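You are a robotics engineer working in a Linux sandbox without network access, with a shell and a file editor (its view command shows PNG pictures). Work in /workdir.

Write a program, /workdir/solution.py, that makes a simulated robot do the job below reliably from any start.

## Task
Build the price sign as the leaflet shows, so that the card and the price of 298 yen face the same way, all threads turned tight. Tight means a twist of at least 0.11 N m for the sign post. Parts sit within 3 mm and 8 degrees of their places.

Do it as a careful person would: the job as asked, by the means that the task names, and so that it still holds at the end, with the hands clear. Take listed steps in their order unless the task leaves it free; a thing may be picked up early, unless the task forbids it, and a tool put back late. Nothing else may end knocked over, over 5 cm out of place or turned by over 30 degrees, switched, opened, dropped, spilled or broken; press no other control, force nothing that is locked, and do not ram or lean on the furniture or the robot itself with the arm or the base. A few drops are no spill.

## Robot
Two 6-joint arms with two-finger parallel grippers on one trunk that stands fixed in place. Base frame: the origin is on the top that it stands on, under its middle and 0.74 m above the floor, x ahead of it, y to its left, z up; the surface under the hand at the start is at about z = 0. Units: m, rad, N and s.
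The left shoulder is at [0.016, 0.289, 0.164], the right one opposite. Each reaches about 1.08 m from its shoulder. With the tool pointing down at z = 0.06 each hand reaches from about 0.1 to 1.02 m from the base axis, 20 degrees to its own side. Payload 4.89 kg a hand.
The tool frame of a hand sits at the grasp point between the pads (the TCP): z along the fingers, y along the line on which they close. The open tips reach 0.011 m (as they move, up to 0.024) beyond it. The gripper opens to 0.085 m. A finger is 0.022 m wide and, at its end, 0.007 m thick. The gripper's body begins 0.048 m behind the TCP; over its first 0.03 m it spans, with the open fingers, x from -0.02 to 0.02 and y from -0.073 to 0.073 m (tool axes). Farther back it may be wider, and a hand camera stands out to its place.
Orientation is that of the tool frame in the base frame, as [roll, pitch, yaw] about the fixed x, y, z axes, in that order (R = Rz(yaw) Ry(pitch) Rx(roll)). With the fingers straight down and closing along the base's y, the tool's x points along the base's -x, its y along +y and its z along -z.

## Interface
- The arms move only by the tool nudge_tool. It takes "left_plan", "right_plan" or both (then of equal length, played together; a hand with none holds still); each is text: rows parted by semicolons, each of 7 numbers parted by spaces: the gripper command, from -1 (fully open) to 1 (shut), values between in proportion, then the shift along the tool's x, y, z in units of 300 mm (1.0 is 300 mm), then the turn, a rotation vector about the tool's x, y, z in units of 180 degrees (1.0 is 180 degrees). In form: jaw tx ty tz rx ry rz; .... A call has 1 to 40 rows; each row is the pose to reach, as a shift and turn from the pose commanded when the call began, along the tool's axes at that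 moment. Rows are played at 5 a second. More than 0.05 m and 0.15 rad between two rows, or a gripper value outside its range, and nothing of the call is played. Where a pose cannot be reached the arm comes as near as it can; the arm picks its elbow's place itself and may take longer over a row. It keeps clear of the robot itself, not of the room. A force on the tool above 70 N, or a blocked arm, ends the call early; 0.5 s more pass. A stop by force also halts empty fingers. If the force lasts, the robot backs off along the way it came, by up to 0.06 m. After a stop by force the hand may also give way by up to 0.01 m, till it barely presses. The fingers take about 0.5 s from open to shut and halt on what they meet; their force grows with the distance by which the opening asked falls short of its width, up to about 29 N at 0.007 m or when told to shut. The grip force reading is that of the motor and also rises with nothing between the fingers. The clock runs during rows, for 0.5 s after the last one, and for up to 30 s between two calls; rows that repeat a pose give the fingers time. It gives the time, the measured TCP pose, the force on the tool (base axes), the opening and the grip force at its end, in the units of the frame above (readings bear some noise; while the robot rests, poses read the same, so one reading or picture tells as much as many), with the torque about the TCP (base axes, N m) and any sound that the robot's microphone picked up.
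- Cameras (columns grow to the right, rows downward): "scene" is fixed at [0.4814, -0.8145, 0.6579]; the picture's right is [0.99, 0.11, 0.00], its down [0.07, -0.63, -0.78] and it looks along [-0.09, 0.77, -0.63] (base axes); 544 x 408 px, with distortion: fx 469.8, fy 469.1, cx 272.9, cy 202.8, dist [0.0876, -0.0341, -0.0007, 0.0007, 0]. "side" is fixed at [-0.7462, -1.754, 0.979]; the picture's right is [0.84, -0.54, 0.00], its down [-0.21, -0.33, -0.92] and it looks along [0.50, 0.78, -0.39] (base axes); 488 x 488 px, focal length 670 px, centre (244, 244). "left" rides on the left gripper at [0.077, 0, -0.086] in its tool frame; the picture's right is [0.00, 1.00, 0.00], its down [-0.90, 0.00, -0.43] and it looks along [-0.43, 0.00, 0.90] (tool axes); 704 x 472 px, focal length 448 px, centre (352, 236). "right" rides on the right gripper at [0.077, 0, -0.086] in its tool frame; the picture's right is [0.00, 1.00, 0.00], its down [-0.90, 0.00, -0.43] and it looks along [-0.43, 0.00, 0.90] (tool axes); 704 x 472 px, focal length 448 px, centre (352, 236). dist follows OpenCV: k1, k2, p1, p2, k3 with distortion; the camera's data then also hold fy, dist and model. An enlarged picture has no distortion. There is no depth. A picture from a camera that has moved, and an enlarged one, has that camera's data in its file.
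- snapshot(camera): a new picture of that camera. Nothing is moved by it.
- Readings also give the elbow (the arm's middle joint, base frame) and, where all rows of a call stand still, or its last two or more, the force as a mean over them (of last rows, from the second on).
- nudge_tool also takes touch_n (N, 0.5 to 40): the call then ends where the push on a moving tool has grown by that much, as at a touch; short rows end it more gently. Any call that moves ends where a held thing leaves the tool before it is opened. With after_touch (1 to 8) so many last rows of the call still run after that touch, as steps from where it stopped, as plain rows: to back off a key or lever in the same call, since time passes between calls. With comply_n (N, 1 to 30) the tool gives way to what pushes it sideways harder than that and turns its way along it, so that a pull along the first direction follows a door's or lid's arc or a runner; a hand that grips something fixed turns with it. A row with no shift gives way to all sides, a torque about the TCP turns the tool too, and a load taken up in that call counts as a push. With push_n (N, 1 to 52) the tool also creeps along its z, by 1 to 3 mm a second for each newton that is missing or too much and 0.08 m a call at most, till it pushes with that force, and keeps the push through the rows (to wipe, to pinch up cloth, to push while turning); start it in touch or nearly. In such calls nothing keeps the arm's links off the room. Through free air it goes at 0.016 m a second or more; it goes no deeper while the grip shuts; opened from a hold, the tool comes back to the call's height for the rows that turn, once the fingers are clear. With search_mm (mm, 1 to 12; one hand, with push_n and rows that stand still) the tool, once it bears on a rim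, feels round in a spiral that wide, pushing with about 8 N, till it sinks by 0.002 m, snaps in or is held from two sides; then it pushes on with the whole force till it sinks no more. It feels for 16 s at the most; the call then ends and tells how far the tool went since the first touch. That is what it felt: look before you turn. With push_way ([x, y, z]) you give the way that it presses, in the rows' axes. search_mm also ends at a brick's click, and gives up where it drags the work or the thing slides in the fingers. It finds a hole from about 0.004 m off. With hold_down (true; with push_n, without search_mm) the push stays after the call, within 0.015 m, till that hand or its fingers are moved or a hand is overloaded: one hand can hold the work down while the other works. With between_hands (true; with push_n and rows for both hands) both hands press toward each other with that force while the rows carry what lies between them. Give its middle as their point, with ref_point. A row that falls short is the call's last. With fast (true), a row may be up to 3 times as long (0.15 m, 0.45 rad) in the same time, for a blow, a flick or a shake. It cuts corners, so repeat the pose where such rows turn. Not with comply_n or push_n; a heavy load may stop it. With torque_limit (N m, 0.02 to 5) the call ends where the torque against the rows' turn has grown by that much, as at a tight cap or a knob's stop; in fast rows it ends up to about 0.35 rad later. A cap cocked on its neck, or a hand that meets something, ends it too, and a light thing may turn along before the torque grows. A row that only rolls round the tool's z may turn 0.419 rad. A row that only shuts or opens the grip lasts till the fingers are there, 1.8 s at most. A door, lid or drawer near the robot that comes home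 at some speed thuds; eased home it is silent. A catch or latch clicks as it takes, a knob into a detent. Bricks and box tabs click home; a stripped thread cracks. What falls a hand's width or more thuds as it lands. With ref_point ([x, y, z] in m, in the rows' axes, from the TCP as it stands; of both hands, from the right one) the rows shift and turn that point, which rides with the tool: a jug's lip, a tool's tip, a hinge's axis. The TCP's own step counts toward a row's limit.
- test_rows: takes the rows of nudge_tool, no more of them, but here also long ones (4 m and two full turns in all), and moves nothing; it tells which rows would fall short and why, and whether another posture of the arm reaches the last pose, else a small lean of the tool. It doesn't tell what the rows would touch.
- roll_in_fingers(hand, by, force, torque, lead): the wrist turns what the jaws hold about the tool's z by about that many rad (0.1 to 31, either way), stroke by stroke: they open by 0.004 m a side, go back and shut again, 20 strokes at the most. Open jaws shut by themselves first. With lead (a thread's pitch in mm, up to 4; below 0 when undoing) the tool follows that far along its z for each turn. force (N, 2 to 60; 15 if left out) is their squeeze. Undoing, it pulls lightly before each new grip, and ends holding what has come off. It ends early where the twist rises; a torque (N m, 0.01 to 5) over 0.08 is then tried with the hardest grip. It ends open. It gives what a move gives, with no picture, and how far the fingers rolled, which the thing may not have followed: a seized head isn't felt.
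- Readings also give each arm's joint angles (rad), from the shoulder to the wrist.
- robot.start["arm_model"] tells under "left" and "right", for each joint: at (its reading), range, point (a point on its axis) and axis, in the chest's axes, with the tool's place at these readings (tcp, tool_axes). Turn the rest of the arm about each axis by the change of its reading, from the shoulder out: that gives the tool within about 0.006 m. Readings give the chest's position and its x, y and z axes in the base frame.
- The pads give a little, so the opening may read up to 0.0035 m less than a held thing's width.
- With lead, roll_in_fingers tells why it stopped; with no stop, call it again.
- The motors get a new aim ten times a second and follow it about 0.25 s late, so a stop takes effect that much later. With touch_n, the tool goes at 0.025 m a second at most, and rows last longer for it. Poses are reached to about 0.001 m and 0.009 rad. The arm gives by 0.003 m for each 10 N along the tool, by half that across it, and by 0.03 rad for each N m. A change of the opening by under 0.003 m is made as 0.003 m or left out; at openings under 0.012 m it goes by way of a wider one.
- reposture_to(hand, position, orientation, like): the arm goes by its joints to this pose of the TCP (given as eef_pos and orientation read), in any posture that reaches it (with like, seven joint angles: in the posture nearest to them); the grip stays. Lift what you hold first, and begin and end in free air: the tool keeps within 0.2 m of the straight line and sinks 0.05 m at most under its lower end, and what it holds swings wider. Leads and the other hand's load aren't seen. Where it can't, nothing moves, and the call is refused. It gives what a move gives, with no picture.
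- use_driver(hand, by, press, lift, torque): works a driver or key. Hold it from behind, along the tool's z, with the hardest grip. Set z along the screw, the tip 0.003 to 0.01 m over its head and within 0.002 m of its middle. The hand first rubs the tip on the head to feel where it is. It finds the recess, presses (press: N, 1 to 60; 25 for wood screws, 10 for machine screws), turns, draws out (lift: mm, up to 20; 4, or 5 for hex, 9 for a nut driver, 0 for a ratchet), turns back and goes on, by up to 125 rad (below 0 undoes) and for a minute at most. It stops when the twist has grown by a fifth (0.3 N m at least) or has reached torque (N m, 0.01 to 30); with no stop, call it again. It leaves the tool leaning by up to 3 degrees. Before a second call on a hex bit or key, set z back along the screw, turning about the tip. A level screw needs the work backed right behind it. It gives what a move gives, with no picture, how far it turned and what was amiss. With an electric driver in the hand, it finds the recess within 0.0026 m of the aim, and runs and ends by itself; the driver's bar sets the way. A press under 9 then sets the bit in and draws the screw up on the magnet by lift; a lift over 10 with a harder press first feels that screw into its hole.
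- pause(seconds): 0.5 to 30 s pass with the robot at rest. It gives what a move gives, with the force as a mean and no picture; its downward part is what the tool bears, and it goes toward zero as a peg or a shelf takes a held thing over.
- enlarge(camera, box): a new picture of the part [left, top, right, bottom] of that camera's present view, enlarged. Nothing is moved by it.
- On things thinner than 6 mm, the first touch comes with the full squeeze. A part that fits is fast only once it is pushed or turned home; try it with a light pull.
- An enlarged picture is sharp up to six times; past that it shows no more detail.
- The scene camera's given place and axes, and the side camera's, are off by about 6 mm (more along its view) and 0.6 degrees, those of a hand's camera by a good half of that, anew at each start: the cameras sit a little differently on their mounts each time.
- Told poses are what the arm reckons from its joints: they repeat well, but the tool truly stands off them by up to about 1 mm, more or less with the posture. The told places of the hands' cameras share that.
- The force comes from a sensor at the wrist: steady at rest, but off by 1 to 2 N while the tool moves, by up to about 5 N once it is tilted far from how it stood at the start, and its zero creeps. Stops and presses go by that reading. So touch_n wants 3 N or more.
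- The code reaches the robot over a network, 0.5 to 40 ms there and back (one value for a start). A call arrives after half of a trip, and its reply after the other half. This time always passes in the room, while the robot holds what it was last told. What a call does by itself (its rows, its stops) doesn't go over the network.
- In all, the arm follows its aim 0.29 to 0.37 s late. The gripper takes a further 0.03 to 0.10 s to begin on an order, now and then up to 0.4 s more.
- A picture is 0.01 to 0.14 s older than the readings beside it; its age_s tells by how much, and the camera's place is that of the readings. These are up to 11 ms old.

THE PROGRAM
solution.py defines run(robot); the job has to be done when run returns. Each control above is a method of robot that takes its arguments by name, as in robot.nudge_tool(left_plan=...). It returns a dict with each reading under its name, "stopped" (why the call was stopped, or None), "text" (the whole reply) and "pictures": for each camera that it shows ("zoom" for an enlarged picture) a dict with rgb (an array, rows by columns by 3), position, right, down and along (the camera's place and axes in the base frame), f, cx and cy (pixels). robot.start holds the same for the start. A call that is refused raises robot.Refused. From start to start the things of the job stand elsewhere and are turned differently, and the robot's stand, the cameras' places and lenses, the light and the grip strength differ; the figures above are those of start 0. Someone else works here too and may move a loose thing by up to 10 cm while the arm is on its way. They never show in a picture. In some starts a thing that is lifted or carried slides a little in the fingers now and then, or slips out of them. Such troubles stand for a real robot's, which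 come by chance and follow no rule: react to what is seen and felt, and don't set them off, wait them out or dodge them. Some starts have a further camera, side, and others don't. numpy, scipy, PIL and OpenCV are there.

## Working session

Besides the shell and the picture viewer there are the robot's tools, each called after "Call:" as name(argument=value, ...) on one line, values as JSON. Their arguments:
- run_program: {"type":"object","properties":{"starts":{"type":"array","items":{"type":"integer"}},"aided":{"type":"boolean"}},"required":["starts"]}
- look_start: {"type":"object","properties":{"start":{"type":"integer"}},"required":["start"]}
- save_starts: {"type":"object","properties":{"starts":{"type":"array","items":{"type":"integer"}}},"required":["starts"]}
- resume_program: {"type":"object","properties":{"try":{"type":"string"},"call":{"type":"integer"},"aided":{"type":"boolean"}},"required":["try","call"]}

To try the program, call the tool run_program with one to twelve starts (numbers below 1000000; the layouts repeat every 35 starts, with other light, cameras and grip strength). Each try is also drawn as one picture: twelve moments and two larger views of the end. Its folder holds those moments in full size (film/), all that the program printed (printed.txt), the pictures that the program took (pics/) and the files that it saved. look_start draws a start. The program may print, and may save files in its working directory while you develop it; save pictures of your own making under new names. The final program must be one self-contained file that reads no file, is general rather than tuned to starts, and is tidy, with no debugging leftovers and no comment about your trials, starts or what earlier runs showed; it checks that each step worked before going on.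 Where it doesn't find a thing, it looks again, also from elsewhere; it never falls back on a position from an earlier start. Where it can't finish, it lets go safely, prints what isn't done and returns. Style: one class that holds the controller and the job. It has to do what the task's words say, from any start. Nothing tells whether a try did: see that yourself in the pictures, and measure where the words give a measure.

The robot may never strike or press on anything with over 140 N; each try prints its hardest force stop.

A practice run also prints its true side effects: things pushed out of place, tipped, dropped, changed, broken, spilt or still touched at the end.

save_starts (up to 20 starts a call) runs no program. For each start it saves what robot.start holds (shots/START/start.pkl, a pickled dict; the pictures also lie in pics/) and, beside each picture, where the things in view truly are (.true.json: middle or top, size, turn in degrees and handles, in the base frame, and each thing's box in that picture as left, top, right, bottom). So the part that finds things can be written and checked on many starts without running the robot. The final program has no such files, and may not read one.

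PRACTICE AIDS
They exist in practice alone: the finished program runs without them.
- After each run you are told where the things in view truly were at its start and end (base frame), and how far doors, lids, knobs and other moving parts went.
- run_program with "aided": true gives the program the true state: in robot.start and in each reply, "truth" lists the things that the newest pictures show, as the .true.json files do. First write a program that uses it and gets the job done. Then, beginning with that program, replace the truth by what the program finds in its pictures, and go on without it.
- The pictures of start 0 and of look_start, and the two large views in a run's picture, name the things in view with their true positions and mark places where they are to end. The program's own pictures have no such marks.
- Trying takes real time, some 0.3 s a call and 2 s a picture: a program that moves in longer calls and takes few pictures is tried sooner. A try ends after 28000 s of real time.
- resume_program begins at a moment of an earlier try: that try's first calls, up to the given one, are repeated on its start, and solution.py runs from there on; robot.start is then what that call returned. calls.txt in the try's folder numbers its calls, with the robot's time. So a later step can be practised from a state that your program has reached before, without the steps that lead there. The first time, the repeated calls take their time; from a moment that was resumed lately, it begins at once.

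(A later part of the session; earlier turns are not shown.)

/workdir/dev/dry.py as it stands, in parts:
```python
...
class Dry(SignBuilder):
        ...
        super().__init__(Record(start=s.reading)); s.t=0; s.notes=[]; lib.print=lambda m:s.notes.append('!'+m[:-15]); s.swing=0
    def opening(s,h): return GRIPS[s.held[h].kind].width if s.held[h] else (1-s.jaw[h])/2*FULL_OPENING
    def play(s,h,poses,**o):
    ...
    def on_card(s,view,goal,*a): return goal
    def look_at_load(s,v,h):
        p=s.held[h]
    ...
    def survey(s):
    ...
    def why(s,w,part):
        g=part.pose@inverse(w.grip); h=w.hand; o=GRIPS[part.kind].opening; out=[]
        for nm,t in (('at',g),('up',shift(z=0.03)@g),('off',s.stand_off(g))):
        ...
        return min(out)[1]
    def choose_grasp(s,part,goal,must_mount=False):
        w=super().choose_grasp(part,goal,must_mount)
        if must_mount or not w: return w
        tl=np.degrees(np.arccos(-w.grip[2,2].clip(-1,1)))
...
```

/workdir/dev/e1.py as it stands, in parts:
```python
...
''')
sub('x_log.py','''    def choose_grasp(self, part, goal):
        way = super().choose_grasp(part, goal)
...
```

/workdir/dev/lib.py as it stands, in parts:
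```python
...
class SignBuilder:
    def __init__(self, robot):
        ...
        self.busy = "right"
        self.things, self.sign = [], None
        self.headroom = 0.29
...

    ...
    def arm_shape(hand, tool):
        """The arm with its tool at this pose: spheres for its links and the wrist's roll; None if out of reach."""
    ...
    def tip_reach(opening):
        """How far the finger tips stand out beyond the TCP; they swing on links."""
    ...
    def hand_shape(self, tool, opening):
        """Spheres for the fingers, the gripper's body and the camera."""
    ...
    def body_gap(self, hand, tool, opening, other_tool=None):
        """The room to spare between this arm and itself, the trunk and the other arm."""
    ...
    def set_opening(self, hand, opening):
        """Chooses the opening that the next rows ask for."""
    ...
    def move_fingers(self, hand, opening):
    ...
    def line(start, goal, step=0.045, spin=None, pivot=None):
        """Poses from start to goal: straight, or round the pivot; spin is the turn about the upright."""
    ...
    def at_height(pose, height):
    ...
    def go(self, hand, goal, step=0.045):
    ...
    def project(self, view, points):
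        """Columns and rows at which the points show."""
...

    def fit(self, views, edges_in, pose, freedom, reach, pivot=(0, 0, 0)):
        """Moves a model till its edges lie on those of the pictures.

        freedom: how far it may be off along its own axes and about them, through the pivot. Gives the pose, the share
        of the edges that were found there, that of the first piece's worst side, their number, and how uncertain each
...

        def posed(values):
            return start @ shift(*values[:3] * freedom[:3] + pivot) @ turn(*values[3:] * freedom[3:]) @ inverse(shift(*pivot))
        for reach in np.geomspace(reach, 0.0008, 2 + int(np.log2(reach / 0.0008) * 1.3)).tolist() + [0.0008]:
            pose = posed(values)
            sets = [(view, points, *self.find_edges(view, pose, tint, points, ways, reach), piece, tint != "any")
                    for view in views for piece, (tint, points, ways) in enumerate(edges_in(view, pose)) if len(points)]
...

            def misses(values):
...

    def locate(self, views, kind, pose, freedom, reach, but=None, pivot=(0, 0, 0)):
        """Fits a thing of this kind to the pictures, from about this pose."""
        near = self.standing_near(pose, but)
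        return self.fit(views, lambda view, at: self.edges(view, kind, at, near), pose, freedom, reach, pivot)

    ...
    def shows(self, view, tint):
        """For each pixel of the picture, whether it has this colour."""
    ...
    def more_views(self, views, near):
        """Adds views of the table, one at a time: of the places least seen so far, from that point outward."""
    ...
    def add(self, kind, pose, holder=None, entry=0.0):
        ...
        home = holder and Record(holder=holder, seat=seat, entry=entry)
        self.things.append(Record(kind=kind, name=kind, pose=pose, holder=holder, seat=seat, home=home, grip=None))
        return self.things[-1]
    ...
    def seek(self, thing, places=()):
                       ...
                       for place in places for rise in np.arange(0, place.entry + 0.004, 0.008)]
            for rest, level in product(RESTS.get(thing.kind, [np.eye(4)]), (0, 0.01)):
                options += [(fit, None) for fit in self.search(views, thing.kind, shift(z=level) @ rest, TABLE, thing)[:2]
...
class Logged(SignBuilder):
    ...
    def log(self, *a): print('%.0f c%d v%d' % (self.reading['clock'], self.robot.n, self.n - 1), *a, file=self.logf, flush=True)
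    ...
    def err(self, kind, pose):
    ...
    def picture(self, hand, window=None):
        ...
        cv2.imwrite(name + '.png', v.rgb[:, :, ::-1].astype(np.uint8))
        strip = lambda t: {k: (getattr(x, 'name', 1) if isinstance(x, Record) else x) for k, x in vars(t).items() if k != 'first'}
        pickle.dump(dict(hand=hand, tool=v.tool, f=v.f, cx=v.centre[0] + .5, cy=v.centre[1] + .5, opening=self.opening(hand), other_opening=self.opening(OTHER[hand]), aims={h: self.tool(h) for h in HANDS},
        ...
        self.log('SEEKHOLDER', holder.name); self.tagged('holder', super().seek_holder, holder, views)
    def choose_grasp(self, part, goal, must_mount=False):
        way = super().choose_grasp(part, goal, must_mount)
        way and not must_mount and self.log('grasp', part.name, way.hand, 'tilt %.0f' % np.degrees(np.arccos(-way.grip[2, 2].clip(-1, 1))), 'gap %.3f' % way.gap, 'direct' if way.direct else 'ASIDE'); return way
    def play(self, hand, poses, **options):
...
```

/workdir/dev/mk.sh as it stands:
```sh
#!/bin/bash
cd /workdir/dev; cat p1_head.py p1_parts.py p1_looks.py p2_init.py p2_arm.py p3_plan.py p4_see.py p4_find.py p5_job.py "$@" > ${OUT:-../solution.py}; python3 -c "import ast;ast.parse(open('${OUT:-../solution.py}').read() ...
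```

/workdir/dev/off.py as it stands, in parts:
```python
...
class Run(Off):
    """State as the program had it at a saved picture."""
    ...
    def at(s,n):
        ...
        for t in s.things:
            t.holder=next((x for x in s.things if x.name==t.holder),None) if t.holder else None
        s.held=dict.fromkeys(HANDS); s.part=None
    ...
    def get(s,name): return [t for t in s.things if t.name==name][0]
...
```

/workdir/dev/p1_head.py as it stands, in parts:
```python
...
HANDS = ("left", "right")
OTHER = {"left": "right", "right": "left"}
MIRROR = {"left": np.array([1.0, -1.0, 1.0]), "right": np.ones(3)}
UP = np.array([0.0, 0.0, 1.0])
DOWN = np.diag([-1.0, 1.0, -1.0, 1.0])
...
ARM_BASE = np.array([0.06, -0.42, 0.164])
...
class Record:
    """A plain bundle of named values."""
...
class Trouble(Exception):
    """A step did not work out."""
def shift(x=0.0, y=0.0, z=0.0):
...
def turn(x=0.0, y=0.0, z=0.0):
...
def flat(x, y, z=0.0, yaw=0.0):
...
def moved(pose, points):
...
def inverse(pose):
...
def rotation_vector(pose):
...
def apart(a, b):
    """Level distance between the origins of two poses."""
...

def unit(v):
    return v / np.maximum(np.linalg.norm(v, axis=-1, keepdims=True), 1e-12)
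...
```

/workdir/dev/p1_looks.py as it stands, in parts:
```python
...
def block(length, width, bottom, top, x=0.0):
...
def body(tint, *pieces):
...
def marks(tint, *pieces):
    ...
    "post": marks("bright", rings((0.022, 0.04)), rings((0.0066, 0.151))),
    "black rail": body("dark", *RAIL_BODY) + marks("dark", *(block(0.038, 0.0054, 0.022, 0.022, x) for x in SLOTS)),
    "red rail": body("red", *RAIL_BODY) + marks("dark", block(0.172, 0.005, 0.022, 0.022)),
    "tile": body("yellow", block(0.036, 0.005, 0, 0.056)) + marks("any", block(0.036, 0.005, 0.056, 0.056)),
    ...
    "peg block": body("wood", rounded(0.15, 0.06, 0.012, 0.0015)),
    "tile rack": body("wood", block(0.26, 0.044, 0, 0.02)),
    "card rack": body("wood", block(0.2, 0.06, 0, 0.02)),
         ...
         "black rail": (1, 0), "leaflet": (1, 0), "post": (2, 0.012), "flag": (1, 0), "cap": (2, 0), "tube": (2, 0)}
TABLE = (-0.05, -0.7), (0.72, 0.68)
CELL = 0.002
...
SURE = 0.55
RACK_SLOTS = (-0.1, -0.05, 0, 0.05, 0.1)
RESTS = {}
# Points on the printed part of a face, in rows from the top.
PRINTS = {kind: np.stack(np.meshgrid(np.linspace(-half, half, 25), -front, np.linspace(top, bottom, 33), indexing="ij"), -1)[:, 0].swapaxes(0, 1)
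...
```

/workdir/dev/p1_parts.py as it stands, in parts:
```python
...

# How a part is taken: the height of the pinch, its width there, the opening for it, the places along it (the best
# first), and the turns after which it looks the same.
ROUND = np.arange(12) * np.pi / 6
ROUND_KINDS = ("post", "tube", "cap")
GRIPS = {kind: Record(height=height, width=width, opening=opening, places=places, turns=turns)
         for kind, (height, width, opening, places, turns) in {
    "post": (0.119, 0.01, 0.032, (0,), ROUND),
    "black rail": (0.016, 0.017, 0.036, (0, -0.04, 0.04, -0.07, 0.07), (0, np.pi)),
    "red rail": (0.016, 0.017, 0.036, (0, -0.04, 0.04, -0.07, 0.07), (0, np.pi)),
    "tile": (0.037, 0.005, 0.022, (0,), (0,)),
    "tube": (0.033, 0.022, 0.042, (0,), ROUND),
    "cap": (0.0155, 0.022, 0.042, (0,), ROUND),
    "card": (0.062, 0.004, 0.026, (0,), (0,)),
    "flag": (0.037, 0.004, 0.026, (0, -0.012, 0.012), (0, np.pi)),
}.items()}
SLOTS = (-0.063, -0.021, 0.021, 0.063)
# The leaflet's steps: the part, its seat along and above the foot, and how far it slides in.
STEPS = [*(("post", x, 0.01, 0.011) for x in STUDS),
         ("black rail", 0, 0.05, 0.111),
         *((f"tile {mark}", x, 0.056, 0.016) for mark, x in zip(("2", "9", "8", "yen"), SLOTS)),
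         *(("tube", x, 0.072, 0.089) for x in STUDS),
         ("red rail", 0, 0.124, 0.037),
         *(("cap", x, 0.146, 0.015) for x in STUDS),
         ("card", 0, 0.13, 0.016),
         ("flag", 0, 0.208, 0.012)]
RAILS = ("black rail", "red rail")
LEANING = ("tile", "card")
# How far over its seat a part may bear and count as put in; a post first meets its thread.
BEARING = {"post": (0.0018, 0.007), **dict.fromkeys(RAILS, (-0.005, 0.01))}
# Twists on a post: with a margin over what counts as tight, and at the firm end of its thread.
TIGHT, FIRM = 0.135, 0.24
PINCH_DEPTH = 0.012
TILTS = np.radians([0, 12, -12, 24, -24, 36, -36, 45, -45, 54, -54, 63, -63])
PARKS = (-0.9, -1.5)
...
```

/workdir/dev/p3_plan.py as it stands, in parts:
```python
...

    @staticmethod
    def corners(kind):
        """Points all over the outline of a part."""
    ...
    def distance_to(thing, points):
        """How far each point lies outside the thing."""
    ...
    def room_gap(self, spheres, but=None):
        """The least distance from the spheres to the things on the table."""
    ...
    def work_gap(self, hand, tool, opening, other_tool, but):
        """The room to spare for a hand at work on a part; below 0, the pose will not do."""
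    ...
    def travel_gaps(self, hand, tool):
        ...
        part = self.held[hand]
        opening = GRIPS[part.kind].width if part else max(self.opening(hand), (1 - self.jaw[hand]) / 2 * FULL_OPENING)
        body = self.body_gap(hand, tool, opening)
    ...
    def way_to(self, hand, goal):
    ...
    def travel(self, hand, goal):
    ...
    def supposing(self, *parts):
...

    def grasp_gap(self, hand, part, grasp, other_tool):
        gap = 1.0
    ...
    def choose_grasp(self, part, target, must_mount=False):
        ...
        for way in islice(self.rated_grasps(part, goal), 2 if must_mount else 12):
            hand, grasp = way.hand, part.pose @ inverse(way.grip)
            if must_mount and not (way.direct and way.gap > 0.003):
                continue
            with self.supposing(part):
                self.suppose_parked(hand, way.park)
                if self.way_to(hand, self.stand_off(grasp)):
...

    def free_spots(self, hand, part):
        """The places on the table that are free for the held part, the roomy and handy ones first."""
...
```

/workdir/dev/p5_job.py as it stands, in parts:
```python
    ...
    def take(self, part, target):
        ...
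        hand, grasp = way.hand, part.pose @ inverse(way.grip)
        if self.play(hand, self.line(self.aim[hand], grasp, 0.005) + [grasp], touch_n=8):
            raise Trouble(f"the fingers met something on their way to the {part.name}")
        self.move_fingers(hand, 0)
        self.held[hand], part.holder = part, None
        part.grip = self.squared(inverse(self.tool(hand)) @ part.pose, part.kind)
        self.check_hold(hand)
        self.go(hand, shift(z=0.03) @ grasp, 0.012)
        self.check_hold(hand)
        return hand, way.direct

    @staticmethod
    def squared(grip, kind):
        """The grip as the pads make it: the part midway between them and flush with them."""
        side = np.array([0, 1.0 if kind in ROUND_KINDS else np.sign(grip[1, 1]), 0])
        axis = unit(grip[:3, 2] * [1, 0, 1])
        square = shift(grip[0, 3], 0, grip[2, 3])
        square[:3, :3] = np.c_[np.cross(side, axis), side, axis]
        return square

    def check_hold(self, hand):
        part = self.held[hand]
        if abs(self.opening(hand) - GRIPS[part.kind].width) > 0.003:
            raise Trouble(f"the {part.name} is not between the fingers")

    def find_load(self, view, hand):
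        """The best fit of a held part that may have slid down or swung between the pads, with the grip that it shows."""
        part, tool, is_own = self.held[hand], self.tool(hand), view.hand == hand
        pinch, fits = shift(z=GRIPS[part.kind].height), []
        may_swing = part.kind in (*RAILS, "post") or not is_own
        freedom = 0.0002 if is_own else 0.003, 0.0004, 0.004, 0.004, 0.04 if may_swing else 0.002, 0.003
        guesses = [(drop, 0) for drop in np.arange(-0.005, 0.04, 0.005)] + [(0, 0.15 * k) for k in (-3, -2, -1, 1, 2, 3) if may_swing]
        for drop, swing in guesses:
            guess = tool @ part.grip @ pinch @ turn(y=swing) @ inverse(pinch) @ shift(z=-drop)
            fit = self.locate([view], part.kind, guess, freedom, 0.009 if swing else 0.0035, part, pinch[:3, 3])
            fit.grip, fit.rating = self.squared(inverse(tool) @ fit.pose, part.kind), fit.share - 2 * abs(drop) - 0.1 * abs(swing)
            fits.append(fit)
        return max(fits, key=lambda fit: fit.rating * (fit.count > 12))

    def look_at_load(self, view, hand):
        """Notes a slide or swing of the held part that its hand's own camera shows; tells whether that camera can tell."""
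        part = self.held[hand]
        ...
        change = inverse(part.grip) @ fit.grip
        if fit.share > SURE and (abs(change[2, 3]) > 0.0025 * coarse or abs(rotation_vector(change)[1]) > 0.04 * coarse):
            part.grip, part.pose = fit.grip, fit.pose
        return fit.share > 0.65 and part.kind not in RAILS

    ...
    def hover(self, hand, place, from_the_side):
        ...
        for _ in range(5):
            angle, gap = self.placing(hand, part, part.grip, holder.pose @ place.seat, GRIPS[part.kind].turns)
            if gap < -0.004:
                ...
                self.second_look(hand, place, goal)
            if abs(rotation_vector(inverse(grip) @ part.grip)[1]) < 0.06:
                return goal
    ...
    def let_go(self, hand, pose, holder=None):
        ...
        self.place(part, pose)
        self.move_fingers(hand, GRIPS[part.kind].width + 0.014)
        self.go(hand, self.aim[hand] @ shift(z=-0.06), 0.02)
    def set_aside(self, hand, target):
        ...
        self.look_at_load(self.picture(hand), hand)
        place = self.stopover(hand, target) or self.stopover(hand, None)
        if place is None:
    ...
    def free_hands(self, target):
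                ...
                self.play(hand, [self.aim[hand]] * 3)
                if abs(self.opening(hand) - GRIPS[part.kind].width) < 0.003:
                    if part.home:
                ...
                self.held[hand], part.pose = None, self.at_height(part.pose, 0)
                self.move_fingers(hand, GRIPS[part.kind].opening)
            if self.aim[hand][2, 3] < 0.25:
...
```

```bash
cd /workdir/dev; mkdir -p bak; cp p*.py bak/; cat > e3.py <<'E'
from sub import *
import re
cut('p1_parts.py','# How a part is taken','SLOTS =','''ROUND = np.arange(12) * np.pi / 6
ROUND_KINDS = ("post", "tube", "cap")
RAILS = ("black rail", "red rail")
LEANING = ("tile", "card")
# The turns about the upright after which a part looks the same.
TURNS = {**dict.fromkeys(ROUND_KINDS, ROUND), **dict.fromkeys((*RAILS, "flag"), (0, np.pi)), **dict.fromkeys(LEANING, (0,))}
# How a part lies when it has fallen over.
ON_ITS_BACK = turn(x=-np.pi / 2)
LYING = {"post": shift(z=0.0131) @ turn(y=1.625), "tube": shift(z=0.011) @ turn(y=np.pi / 2), "cap": shift(z=0.011) @ turn(y=np.pi / 2),
         "tile": shift(z=0.0025) @ ON_ITS_BACK, "flag": shift(z=0.0113) @ turn(x=-0.14) @ ON_ITS_BACK}


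def pinch(height, width, opening, places=(0,), frame=np.eye(4), mounts=True):
    """A way to hold a part: a frame in it whose y the fingers close along, the places along its x (the best first),
    the part's width there, the opening to come with, and whether the part can be mounted like that."""
    return Record(frame=shift(z=height) @ frame, width=width, opening=opening, places=places, mounts=mounts)


# A part that stands is taken by its first pinch.
PINCHES = {
    "post": [pinch(0.119, 0.01, 0.032), pinch(0.026, 0.022, 0.042, mounts=False)],
    **dict.fromkeys(RAILS, [pinch(0.016, 0.017, 0.036, (0, -0.04, 0.04, -0.07, 0.07))]),
    "tile": [pinch(0.037, 0.005, 0.022), pinch(0.028, 0.056, 0.068, frame=turn(x=np.pi / 2), mounts=False),
             *(pinch(height, 0.036, 0.046, frame=turn(z=np.pi / 2), mounts=False) for height in (0.043, 0.028, 0.013))],
    "tube": [pinch(0.033, 0.022, 0.042)],
    "cap": [pinch(0.0155, 0.022, 0.042)],
    "card": [pinch(0.062, 0.004, 0.026)],
    "flag": [pinch(0.037, 0.004, 0.026, (0, -0.012, 0.012)), pinch(0.0416, 0.058, 0.072, frame=turn(z=np.pi / 2), mounts=False)],
}
''')
sub('p1_parts.py','''RAILS = ("black rail", "red rail")
LEANING = ("tile", "card")
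# How far over''','# How far over')
sub('p1_parts.py','PARKS =','ALL_TILTS = np.radians(np.arange(-180, 180, 9))\nPARKS =')
sub('p1_looks.py','RESTS = {}\n','')
sub('p1_looks.py','''marks("dark", *(block(0.038, 0.0054''','''marks("dim", *(block(0.038, 0.0054''')
sub('p1_looks.py','''marks("dark", block(0.172''','''marks("dim", block(0.172''')
sub('p1_looks.py','''body("wood", block(0.26, 0.044, 0, 0.02)),''','''body("wood", block(0.26, 0.044, 0, 0.02)) + marks("dim", *(block(0.038, 0.0056, 0.02, 0.02, x) for x in RACK_SLOTS)),''')
sub('p1_looks.py','RACK_SLOTS = (-0.1, -0.05, 0, 0.05, 0.1)\n','')
sub('p1_parts.py',"# The leaflet's steps","RACK_SLOTS = (-0.1, -0.05, 0, 0.05, 0.1)\nPEGS = (-0.04, 0.04)\n# The leaflet's steps")
sub('p1_looks.py','TABLE = (-0.05, -0.7)','TABLE = (-0.2, -0.7)')
sub('p4_see.py','piece, tint != "any")','piece, tint not in ("any", "dim"))')
sub('p1_head.py','def unit(v):','def stands(pose):\n    return pose[2, 2] > 0.95\n\n\ndef unit(v):')
# fit in a frame
sub('p4_see.py','def fit(self, views, edges_in, pose, freedom, reach, pivot=(0, 0, 0)):','def fit(self, views, edges_in, pose, freedom, reach, frame=np.eye(4)):')
sub('p4_see.py',"along its own axes and about them, through the pivot. Gives","along and about the axes of a frame in it. Gives")
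sub('p4_see.py',"return start @ shift(*values[:3] * freedom[:3] + pivot) @ turn(*values[3:] * freedom[3:]) @ inverse(shift(*pivot))","return start @ frame @ shift(*values[:3] * freedom[:3]) @ turn(*values[3:] * freedom[3:]) @ inverse(frame)")
sub('p4_see.py',"but=None, pivot=(0, 0, 0)):","but=None, frame=np.eye(4)):")
sub('p4_see.py',"pose, freedom, reach, pivot)","pose, freedom, reach, frame)")
# planner
sub('p3_plan.py','opening = GRIPS[part.kind].width if part','opening = part.pinch.width if part')
cut('p3_plan.py','    def grasp_gap','    @staticmethod\n    def pose_of','''    def grasp_gap(self, way, part, other_tool):
        gap = 1.0
        for pose in (way.tool, shift(z=0.03) @ way.tool, self.stand_off(way.tool)):
            gap = min(gap, self.work_gap(way.hand, pose, way.pinch.opening, other_tool, part))
            if gap < -0.03:
                break
        return gap

    def placing(self, hand, part, hold, goal, turns):
        """The turn of the goal that suits a part that is held like this best, and the room to spare with it."""
        other_tool, opening = self.park_pose(OTHER[hand], PARKS[0]), min(hold.pinch.width + 0.014, hold.pinch.opening)

        def rating(angle):
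            tool = goal @ turn(z=angle) @ inverse(hold.grip)
            if tool[2, 2] > -0.4:
                return -1.0, angle, -1.0
            gap = min(self.work_gap(hand, shift(z=rise) @ tool, opening, other_tool, part) for rise in (0, 0.04, 0.12))
            roll = abs(self.arm_shape(hand, tool).roll) if gap > -0.03 else np.pi
            return min(gap, 0.012) - 0.001 * roll, angle, gap
        return max(map(rating, turns))[1:]

    def finger_tips(self, tool, opening):
        return moved(tool, list(product((-0.011, 0.011), (-opening / 2, opening / 2), [self.tip_reach(opening)])))

    def within(self, part, tool, width):
        """The tool's pose in the part, drawn back till the finger tips pass neither its underside nor the side it lies on."""
        outline, up = self.corners(part.kind), part.pose[2, :3]
        side = np.argmax(np.abs(up))
        for axis, spare in ((UP, 0.002), (np.eye(3)[side] * np.sign(up[side]), 0.0005 if part.kind == "tile" else 0.002)):
            tool = shift(*axis * max((outline @ axis).min() + spare - (self.finger_tips(tool, width) @ axis).min(), 0)) @ tool
        return tool

    def grasps(self, part):
        """The ways to take a part, the plainest first."""
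        ways, is_standing = [], stands(part.pose)
        for hold in PINCHES[part.kind][:1 if is_standing else None]:
            yaws = ROUND if part.kind in ROUND_KINDS and is_standing else (0, np.pi)
            for place, yaw, tilt in product(hold.places, yaws, TILTS if is_standing else ALL_TILTS):
                in_part = hold.frame @ shift(place) @ turn(z=yaw) @ turn(y=tilt) @ DOWN @ shift(z=-PINCH_DEPTH)
                if (part.pose @ in_part)[2, 2] > -0.4 or abs((part.pose @ in_part)[2, 1]) > 0.6:
                    continue
                drawn_back = self.within(part, in_part, hold.width)
                tool, palm = part.pose @ drawn_back, self.hand_shape(part.pose @ drawn_back, hold.width)[-6:]
                bite = -self.distance_to(part, moved(tool, [(x, 0, self.tip_reach(hold.width) - 0.002) for x in (-0.009, 0, 0.009)]))
                if (self.distance_to(part, palm[:, :3]) < palm[:, 3] - 0.002).any() or not is_standing and (
                        bite.max() < -0.001 or self.finger_tips(tool, hold.opening)[:, 2].min() < -0.001 or part.kind == "post" and hold.mounts):
                    continue
                cost = np.arccos(-tool[2, 2].clip(-1, 1)) + 12 * abs(place) + 0.5 * sum(np.allclose(tool, miss, atol=0.03) for miss in self.misses)
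                if not is_standing:
                    cost += 1.5 * (in_part[2, 2] > -0.55) + abs(tool[2, 1])
                for hand in HANDS:
                    if arm := self.arm_shape(hand, tool):
                        ways.append(Record(hand=hand, tool=tool, grip=inverse(drawn_back), pinch=hold, mounts=hold.mounts and place == 0,
                                           cost=cost + 0.04 * abs(arm.roll) + 0.1 * (hand != self.busy)))
        return sorted(ways, key=lambda way: way.cost)

    def rated_grasps(self, part, goal):
        """The ways to take a part that leave room for the hand, the best first; direct ones also mount it."""
        waiting = []
        for way in self.grasps(part):
            while waiting and waiting[0].rating <= way.cost:
                yield waiting.pop(0)
            parks = [self.park_pose(OTHER[way.hand], bearing) for bearing in PARKS]
            gaps = [self.grasp_gap(way, part, park) for park in parks]
            roomy = [self.body_gap(way.hand, self.stand_off(way.tool), 0, park) for park in parks]
            choice = int(gaps[1] > gaps[0] + 0.002 or roomy[0] < min(0.05, roomy[1] - 0.002))
            way.park, way.gap = PARKS[choice], gaps[choice]
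            if way.gap > -0.02:
                way.turn, room = self.placing(way.hand, part, way, goal, TURNS[part.kind]) if way.mounts else (0, -1)
                way.direct = room > 0
                way.rating = way.cost + 0.7 * (not way.direct) + 30 * max(0.008 - way.gap, 0) + 300 * np.clip(-way.gap - 0.002, 0, 0.01)
                waiting = sorted(waiting + [way], key=lambda other: other.rating)
        yield from waiting

    def choose_grasp(self, part, target, stops=2):
        """The best way to take the part that the arm can follow through to the target, with so many stopovers at most."""
        goal = self.pose_of(target)
        for way in islice(self.rated_grasps(part, goal), (2, 3, 16)[stops]):
            if stops < 2 and way.gap < 0.003 or not (stops or way.direct):
                continue
            with self.supposing(part):
                hand = way.hand
                self.suppose_parked(hand, way.park)
                if self.way_to(hand, self.stand_off(way.tool)):
                    self.held[hand], self.aim[hand] = part, shift(z=0.03) @ way.tool
                    part.grip, part.pinch = way.grip, way.pinch
                    if (self.way_to(hand, self.lookout(hand, goal @ turn(z=way.turn), target.entry)) if way.direct
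                            else self.stopover(hand, target, stops - 1)):
                        return way
        return None

''')
cut('p3_plan.py','    def free_spots',None,'''    def free_spots(self, hand, part, rests):
        """The places on the table where the held part can be put down in one of these poses, the roomy and handy ones first."""
        rests = [rest for rest in rests if (rest @ inverse(part.grip))[2, 2] < -0.4]
        middle, base = self.corners(part.kind).mean(0), shift(*ARM_BASE * MIRROR[hand])
        spots = [flat(x, y, 0, yaw) @ shift(*-moved(rest, middle)[:2]) @ rest for rest in rests
                 for x, y, yaw in product(np.arange(0.16, 0.53, 0.04), np.arange(-0.4, 0.5, 0.04), ROUND[::3])]
        spots.sort(key=lambda spot: abs(apart(spot, base) - 0.42) + 0.5 * apart(spot, self.aim[hand]))
        outline = self.corners(part.kind)
        for least, most in ((0.04, np.inf), (0.02, 0.04)):
            for spot in spots:
                if least < self.room_gap(np.pad(moved(spot, outline), ((0, 0), (0, 1))), part) <= most:
                    yield Record(holder=None, seat=spot, entry=0.0)

    def stopover(self, hand, target, stops):
        """A place where the held part can be put down to be taken anew, standing or, with one more stop, lying; or None."""
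        part = self.held[hand]
        choices = [(0, self.empty_slots(part) if part.kind in LEANING else self.free_spots(hand, part, [np.eye(4)]))]
        if stops and part.kind in LYING:
            choices.append((1, self.free_spots(hand, part, [LYING[part.kind] @ turn(z=yaw) for yaw in (0, np.pi)])))
        for stops, places in choices:
            roomy = (place for place in places if self.placing(hand, part, part, self.pose_of(place), [0])[1] > (0 if place.holder else 0.008))
            for place in islice(roomy, 20):
                over = shift(z=place.entry + 0.05) @ self.pose_of(place) @ inverse(part.grip)
                with self.supposing(part):
                    self.held[hand], self.aim[hand], part.pose = None, over, self.pose_of(place)
                    leads_on = target is None or self.choose_grasp(part, target, stops)
                if leads_on and self.way_to(hand, over):
                    return place
        return None
''')
sub('p2_init.py','self.things, self.sign = [], None','self.things, self.sign, self.misses = [], None, []')
sub('p4_find.py','home=home, grip=None)','home=home, grip=None, pinch=None)')
f='p5_job.py'
sub(f,'''            hand, grasp = way.hand, part.pose @ inverse(way.grip)
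            self.make_way(hand, way.park)
            self.set_opening(hand, GRIPS[part.kind].opening)
            self.travel(hand, self.stand_off(grasp))
''','''            hand = way.hand
            self.misses.append(way.tool)
            self.make_way(hand, way.park)
            self.set_opening(hand, way.pinch.opening)
            self.travel(hand, self.stand_off(way.tool))
''')
cut(f,'''        if self.play(hand, self.line(self.aim[hand], grasp, 0.005) + [grasp], touch_n=8):''','    def look_at_load','''        self.play(hand, self.line(self.aim[hand], grasp, 0.005) + [grasp], touch_n=8)
        if self.tool(hand)[2, 3] > grasp[2, 3] + 0.0025:
            raise Trouble(f"the fingers met something on their way to the {part.name}")
        self.move_fingers(hand, 0)
        self.held[hand], part.holder, part.pinch = part, None, way.pinch
        part.grip = self.squared(inverse(self.tool(hand)) @ part.pose, part)
        self.check_hold(hand)
        self.go(hand, shift(z=0.03) @ grasp, 0.012)
        self.check_hold(hand)
        self.misses.clear()
        return hand, way.direct

    @staticmethod
    def squared(grip, part):
        """The grip as the pads make it: the part midway between them and flush with them."""
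        frame = grip @ part.pinch.frame
        side = np.array([0, 1.0 if part.kind in ROUND_KINDS else np.sign(frame[1, 1]), 0])
        axis = unit(frame[:3, 2] * [1, 0, 1])
        square = shift(frame[0, 3], 0, frame[2, 3])
        square[:3, :3] = np.c_[np.cross(side, axis), side, axis]
        return square @ inverse(part.pinch.frame)

    def has_hold(self, hand):
        return abs(self.opening(hand) - self.held[hand].pinch.width) < 0.003 + 0.02 * self.held[hand].pinch.width

    def check_hold(self, hand):
        if not self.has_hold(hand):
            raise Trouble(f"the {self.held[hand].name} is not between the fingers")

    def find_load(self, view, hand):
        """The best fit of a held part that may have slid down or swung between the pads, with the grip that it shows."""
        part, tool, is_own = self.held[hand], self.tool(hand), view.hand == hand
        frame, fits = part.pinch.frame, []
        may_swing = part.kind in (*RAILS, "post") or not is_own or not part.pinch.mounts
        freedom = 0.0002 if is_own and part.pinch.mounts else 0.003, 0.0004, 0.004, 0.004, 0.04 if may_swing else 0.002, 0.003
        guesses = [(drop, 0) for drop in np.arange(-0.005, 0.04, 0.005)] + [(0, 0.15 * k) for k in (-3, -2, -1, 1, 2, 3) if may_swing]
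        for drop, swing in guesses:
            guess = shift(z=-drop) @ tool @ part.grip @ frame @ turn(y=swing) @ inverse(frame)
            fit = self.locate([view], part.kind, guess, freedom, 0.009 if swing else 0.0035, part, frame)
            fit.grip, fit.rating = self.squared(inverse(tool) @ fit.pose, part), fit.share - 2 * abs(drop) - 0.1 * abs(swing)
            fits.append(fit)
        return max(fits, key=lambda fit: fit.rating * (fit.count > 12))

''')
sub(f,"abs(rotation_vector(change)[1]) > 0.04 * coarse","np.linalg.norm(rotation_vector(change)) > 0.04 * coarse")
sub(f,"return fit.share > 0.65 and part.kind not in RAILS","return fit.share > 0.65 and part.kind not in RAILS and part.pinch.mounts and abs(part.grip[2, 2]) > 0.85")
sub(f,"self.placing(hand, part, part.grip, holder.pose @ place.seat, GRIPS[part.kind].turns)","self.placing(hand, part, part, holder.pose @ place.seat, TURNS[part.kind])")
sub(f,"abs(rotation_vector(inverse(grip) @ part.grip)[1]) < 0.06","np.linalg.norm(rotation_vector(inverse(grip) @ part.grip)) < 0.06")
sub(f,"self.move_fingers(hand, GRIPS[part.kind].width + 0.014)","self.move_fingers(hand, min(part.pinch.width + 0.014, part.pinch.opening))")
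sub(f,"self.stopover(hand, target) or self.stopover(hand, None)","self.stopover(hand, target, 1) or self.stopover(hand, None, 1)")
sub(f,"if abs(self.opening(hand) - GRIPS[part.kind].width) < 0.003:","if self.has_hold(hand):")
sub(f,"self.move_fingers(hand, GRIPS[part.kind].opening)","self.move_fingers(hand, part.pinch.opening)")
sub('x_log.py','''    def choose_grasp(self, part, goal, must_mount=False):
        way = super().choose_grasp(part, goal, must_mount)
        way and not must_mount and self.log(''','''    def choose_grasp(self, part, goal, stops=2):
        way = super().choose_grasp(part, goal, stops)
        way and stops == 2 and self.log(''')
sub('x_log.py',"'gap %.3f' % way.gap,","'w%.0f lean %.0f' % (way.pinch.width * 1000, np.degrees(np.arccos(-way.tool[2, 2].clip(-1, 1)))), 'gap %.3f' % way.gap,")
sub('x_log.py',"(getattr(x, 'name', 1) if isinstance(x, Record) else x)","(vars(x) if k == 'pinch' and x else getattr(x, 'name', 1) if isinstance(x, Record) else x)")
sub('off.py',"            t.holder=next(","            t.pinch=Record(**t.pinch) if getattr(t,'pinch',None) else PINCHES.get(t.kind,[None])[0]\n            t.holder=next(")
sub('dry.py','goal,must_mount=False','goal,stops=2'); sub('dry.py','goal,must_mount)','goal,stops)'); sub('dry.py','if must_mount or','if stops<2 or')
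sub('dry.py','GRIPS[s.held[h].kind].width','s.held[h].pinch.width'); sub('dry.py','GRIPS[part.kind].opening','w.pinch.opening')
E
python3 e3.py; grep -n "GRIPS\|RESTS" p*.py; cat > x_drop.py <<'E'
class Dropper(Logged):
    def drop(self, part, seed):
        rng = np.random.default_rng(seed); step = next(s for s in STEPS if s[0] == part.name)
        target = Record(holder=self.sign, seat=shift(step[1], 0, step[2]), entry=step[3])
        hand, _ = self.take(part, target)
        for k in range(40):
            c = part.pose[:3, 3] + [*rng.normal(0, 0.012 + 0.003 * k, 2), 0.004]
            tool = shift(*c) @ turn(*(0.55 * unit(np.r_[rng.normal(size=2), 0]))) @ shift(*-part.pose[:3, 3]) @ self.aim[hand]
            load = np.pad(moved(tool @ part.grip, self.corners(part.kind)), ((0, 0), (0, 1)))
            if self.work_gap(hand, shift(z=0.01) @ tool, 0.06, None, part) > 0.003 and self.room_gap(load, part) > 0.003 - 0.01: break
        self.go(hand, shift(z=0.05) @ self.aim[hand]); self.go(hand, shift(z=0.06) @ tool); self.go(hand, shift(z=0.012) @ tool)
        self.move_fingers(hand, 0.06); self.log('DROPPED', part.name)
        return hand, target
E
cat > x_exp.py <<'E'
class Exp(Dropper):
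    def build(self):
        self.survey(); seed = int(self.things[1].pose[0, 3] * 1e5); parts = []
        for name in ('flag', 'cap', 'tube', 'post', 'tile 9'):
            part = [t for t in self.things if t.name == name][0]
            try: hand, target = self.drop(part, seed + len(parts))
            except Trouble as e: self.log('TROUBLE', e); self.held = dict.fromkeys(HANDS); continue
            self.held[hand] = None; part.pose = self.at_height(part.pose, 0); parts.append(part)
            self.go(hand, shift(z=0.08) @ self.aim[hand]); views = []; self.tag = 'lost' + part.kind; self.things = [t for t in self.things if t is not part]
            for _ in islice(self.more_views(views, part.pose[:3, 3].copy()), 3): pass
            self.log('lost', name, part.pose[:2, 3].round(3), self.err(part.kind, part.pose))
Logged = Exp
E
sed -i 's/RESTS.get(thing.kind, \[np.eye(4)\])/[np.eye(4)]/' p4_find.py; OUT=lib.py ./mk.sh x_log.py; python3 dry.py 0 3 5; ./mk.sh x_log.py x_drop.py x_exp.py
```

```text
p4_find.py:241:            for rest, level in product(RESTS.get(thing.kind, [np.eye(4)]), (0, 0.01)):
3 ok cpu 27 tile yen:l45 ASIDE
5 ok cpu 20 black rail:l54 ASIDE
```

Call:
run_program(starts=[3,9,12,21], aided=true)

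```text
start 3: the program ran to its end; ended at 290 s after 132 calls; force stops 0; side effects: none; picture: runs/024_start3/film.png
truly, at the start (base frame, m): spacer tube middle [0.116, -0.267, 0.026], turned -95.0 degrees; red end cap middle [0.295, -0.352, 0.013], turned -152.0 degrees; spacer tube middle [0.266, -0.267, 0.026], turned -77.0 degrees; red end cap middle [0.318, -0.274, 0.013], turned -94.0 degrees; black price rail middle [0.176, -0.096, 0.011], turned -105.0 degrees; red card rail middle [0.266, -0.118, 0.011], turned -95.0 degrees; yen tile middle [0.236, 0.382, 0.034], turned -95.0 degrees; eight tile middle [0.228, 0.282, 0.034], turned -95.0 degrees; two tile middle [0.224, 0.232, 0.034], turned -95.0 degrees; nine tile middle [0.22, 0.183, 0.034], turned -95.0 degrees; croquette card middle [0.385, 0.273, 0.051], turned -122.0 degrees; orange offer flag middle [0.201, -0.287, 0.033], turned -91.0 degrees; sign post middle [0.383, -0.208, 0.088], turned 90.0 degrees; sign post middle [0.383, -0.288, 0.088], turned 90.0 degrees; price sign leaflet middle [0.614, -0.113, 0.133], turned -92.0 degrees; peg block middle [0.383, -0.248, 0.012], turned -90.0 degrees
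truly, at the end (base frame, m): red end cap middle [0.295, -0.352, 0.013], turned -152.0 degrees; spacer tube middle [0.336, -0.241, 0.011], turned 166.0 degrees; red end cap middle [0.282, -0.188, 0.011], turned -16.0 degrees; black price rail middle [0.176, -0.096, 0.011], turned -105.0 degrees; red card rail middle [0.265, -0.118, 0.011], turned -95.0 degrees; yen tile middle [0.236, 0.382, 0.034], turned -94.0 degrees; eight tile middle [0.228, 0.282, 0.034], turned -95.0 degrees; two tile middle [0.224, 0.232, 0.034], turned -95.0 degrees; nine tile middle [0.22, 0.175, 0.034], turned -95.0 degrees; croquette card middle [0.385, 0.273, 0.051], turned -122.0 degrees; orange offer flag middle [0.209, -0.286, 0.033], turned -81.0 degrees; sign post middle [0.438, -0.099, 0.009], turned -42.0 degrees; sign post middle [0.383, -0.288, 0.088], turned 90.0 degrees; five tile middle [0.232, 0.332, 0.034], turned -94.0 degrees; tile rack middle [0.228, 0.282, 0.01], turned -95.0 degrees; card rack middle [0.386, 0.273, 0.01], turned -122.0 degrees

start 9: the program ran to its end; ended at 251 s after 115 calls; force stops 0; side effects: none; picture: runs/024_start9/film.png
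truly, at the start (base frame, m): spacer tube middle [0.202, -0.014, 0.026], turned 139.0 degrees; red end cap middle [0.315, -0.358, 0.013], turned 141.0 degrees; spacer tube middle [0.192, 0.098, 0.026], turned 144.0 degrees; red end cap middle [0.252, -0.319, 0.013], turned 135.0 degrees; black price rail middle [0.163, 0.254, 0.011], turned 74.0 degrees; red card rail middle [0.27, -0.062, 0.011], turned -88.0 degrees; yen tile middle [0.302, 0.479, 0.034], turned -83.0 degrees; eight tile middle [0.314, 0.38, 0.034], turned -83.0 degrees; two tile middle [0.32, 0.33, 0.034], turned -83.0 degrees; nine tile middle [0.327, 0.281, 0.034], turned -83.0 degrees; croquette card middle [0.517, 0.216, 0.051], turned -124.0 degrees; orange offer flag middle [0.368, -0.391, 0.033], turned -65.0 degrees; sign post middle [0.395, -0.176, 0.088], turned 71.0 degrees; sign post middle [0.368, -0.251, 0.088], turned 71.0 degrees; price sign leaflet middle [0.586, -0.178, 0.133], turned -94.0 degrees; peg block middle [0.381, -0.213, 0.012], turned -109.0 degrees
truly, at the end (base frame, m): spacer tube middle [0.143, -0.013, 0.011], turned 73.0 degrees; red end cap middle [0.315, -0.358, 0.013], turned 141.0 degrees; spacer tube middle [0.192, 0.098, 0.026], turned 144.0 degrees; red end cap middle [0.354, -0.337, 0.011], turned 84.0 degrees; black price rail middle [0.163, 0.254, 0.011], turned 74.0 degrees; red card rail middle [0.27, -0.062, 0.011], turned -88.0 degrees; yen tile middle [0.3, 0.479, 0.034], turned -83.0 degrees; eight tile middle [0.313, 0.38, 0.034], turned -83.0 degrees; two tile middle [0.32, 0.33, 0.034], turned -83.0 degrees; nine tile middle [0.326, 0.281, 0.034], turned -83.0 degrees; croquette card middle [0.517, 0.216, 0.051], turned -124.0 degrees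; orange offer flag middle [0.39, -0.459, 0.007], turned -28.0 degrees; sign post middle [0.467, -0.263, 0.009], turned 3.0 degrees; sign post middle [0.367, -0.252, 0.088], turned 70.0 degrees; tile rack middle [0.313, 0.38, 0.01], turned -83.0 degrees; five tile middle [0.307, 0.429, 0.034], turned -83.0 degrees

start 12: the program ran to its end; ended at 264 s after 126 calls; force stops 0; side effects: none; picture: runs/024_start12/film.png
truly, at the start (base frame, m): spacer tube middle [0.346, -0.322, 0.026], turned -18.0 degrees; red end cap middle [0.152, -0.267, 0.013], turned -3.0 degrees; spacer tube middle [0.386, -0.165, 0.026], turned 23.0 degrees; red end cap middle [0.447, -0.363, 0.013], turned 4.0 degrees; black price rail middle [0.269, -0.105, 0.011], turned 98.0 degrees; red card rail middle [0.165, -0.009, 0.011], turned -82.0 degrees; yen tile middle [0.303, 0.412, 0.034], turned -85.0 degrees; eight tile middle [0.312, 0.312, 0.034], turned -85.0 degrees; two tile middle [0.316, 0.262, 0.034], turned -85.0 degrees; nine tile middle [0.32, 0.213, 0.034], turned -85.0 degrees; croquette card middle [0.432, 0.298, 0.051], turned -103.0 degrees; orange offer flag middle [0.454, -0.472, 0.033], turned 6.0 degrees; sign post middle [0.471, -0.189, 0.088], turned 92.0 degrees; sign post middle [0.473, -0.269, 0.088], turned 92.0 degrees; price sign leaflet middle [0.64, -0.259, 0.133], turned -84.0 degrees; peg block middle [0.472, -0.229, 0.012], turned -88.0 degrees
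truly, at the end (base frame, m): spacer tube middle [0.346, -0.322, 0.026], turned -18.0 degrees; red end cap middle [0.152, -0.267, 0.013], turned -3.0 degrees; spacer tube middle [0.362, -0.246, 0.011], turned 107.0 degrees; red end cap middle [0.46, -0.37, 0.011], turned 53.0 degrees; black price rail middle [0.265, -0.103, 0.011], turned 97.0 degrees; red card rail middle [0.165, -0.009, 0.011], turned -82.0 degrees; yen tile middle [0.309, 0.412, 0.034], turned -86.0 degrees; eight tile middle [0.314, 0.313, 0.034], turned -86.0 degrees; two tile middle [0.317, 0.263, 0.034], turned -86.0 degrees; nine tile middle [0.343, 0.113, 0.028], turned 13.0 degrees; croquette card middle [0.432, 0.298, 0.051], turned -103.0 degrees; orange offer flag middle [0.391, -0.498, 0.027], turned -3.0 degrees; sign post middle [0.348, -0.128, 0.014], turned 170.0 degrees; sign post middle [0.474, -0.269, 0.088], turned 91.0 degrees; sign foot middle [0.36, 0.01, 0.011], turned -90.0 degrees; tile rack middle [0.314, 0.313, 0.01], turned -86.0 degrees

start 21: the program ran to its end; ended at 292 s after 128 calls; force stops 0; side effects: none; picture: runs/024_start21/film.png
truly, at the start (base frame, m): spacer tube middle [0.387, -0.502, 0.026], turned 98.0 degrees; red end cap middle [0.317, -0.153, 0.013], turned -6.0 degrees; spacer tube middle [0.254, -0.151, 0.026], turned 158.0 degrees; red end cap middle [0.283, -0.314, 0.013], turned -80.0 degrees; black price rail middle [0.244, 0.077, 0.011], turned -91.0 degrees; red card rail middle [0.178, 0.084, 0.011], turned -82.0 degrees; yen tile middle [0.346, 0.404, 0.034], turned -96.0 degrees; eight tile middle [0.336, 0.304, 0.034], turned -96.0 degrees; two tile middle [0.331, 0.254, 0.034], turned -96.0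 degrees; nine tile middle [0.326, 0.205, 0.034], turned -96.0 degrees; croquette card middle [0.489, 0.328, 0.051], turned -93.0 degrees; orange offer flag middle [0.179, -0.411, 0.033], turned -119.0 degrees; sign post middle [0.423, -0.266, 0.088], turned 104.0 degrees; sign post middle [0.442, -0.344, 0.088], turned 104.0 degrees; price sign leaflet middle [0.627, -0.167, 0.133], turned -99.0 degrees; peg block middle [0.432, -0.305, 0.012], turned -76.0 degrees
truly, at the end (base frame, m): spacer tube middle [0.369, -0.46, 0.011], turned 20.0 degrees; red end cap middle [0.317, -0.153, 0.013], turned -6.0 degrees; spacer tube middle [0.254, -0.151, 0.026], turned 158.0 degrees; red end cap middle [0.19, -0.336, 0.011], turned -105.0 degrees; black price rail middle [0.244, 0.077, 0.011], turned -91.0 degrees; red card rail middle [0.178, 0.084, 0.011], turned -82.0 degrees; yen tile middle [0.346, 0.404, 0.034], turned -96.0 degrees; eight tile middle [0.336, 0.304, 0.034], turned -96.0 degrees; two tile middle [0.331, 0.254, 0.034], turned -96.0 degrees; nine tile middle [0.317, 0.203, 0.023], turned -69.0 degrees; croquette card middle [0.489, 0.328, 0.051], turned -93.0 degrees; orange offer flag middle [0.197, -0.387, 0.007], turned 162.0 degrees; sign post middle [0.376, -0.364, 0.016], turned 77.0 degrees; sign post middle [0.442, -0.344, 0.088], turned 104.0 degrees; card rack middle [0.49, 0.328, 0.01], turned -93.0 degrees; five tile middle [0.341, 0.354, 0.034], turned -96.0 degrees
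```

```bash
cd /workdir/dev; rm -f m1.png; grep -h " lost \|TROUBLE" ../runs/024*/log.txt | awk '{print $5,$6,$NF}' | tr '\n' ';'; cat > t22.py <<'E'
from off import *
rows=[]
for d in sorted(glob.glob('/workdir/runs/024_*')):
    r=Run(d); ims=[]
    for kind in ('flag','cap','tube','post','tile'):
        fs=[f for f in r.files if 'lost'+kind in f]; col=[]
        for f in fs[:2]:
            v=r.at(int(f.split('/')[-1][1:4])); T=[t for t in v.truth if t.kind==kind and all(apart(t.pose,x.pose)>0.004 for x in r.things if x.kind==kind) and t.name!='tile 5']
            T.sort(key=lambda t:-t.tilt)
            c=r.project(v,T[0].centre) if T else np.array([352,236.]); h=60 if kind!='post' else 120
            col.append(cv2.resize(cv2.getRectSubPix(v.rgb[:,:,::-1].astype(np.uint8),(2*h,2*h),tuple(map(float,c))),(140,140),interpolation=cv2.INTER_CUBIC))
        ims+=col+[np.zeros((140,140,3),np.uint8)]*(2-len(col))
    rows.append(np.hstack(ims))
cv2.imwrite('m1.png',np.vstack(rows))
E
python3 t22.py
```

```text
flag [ 76;cap [ 90;tube [ 90;post [ 0;tile 9 0;flag [ 98;cap [ 90;tube [ 90;post [ 0;tile 9 90;flag [ 0;cap [ 89;tube [ 90;post [ 0;tile 9 64;flag [ 98;cap [ 0;tube [ 90;post [ 0;the right one);
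```

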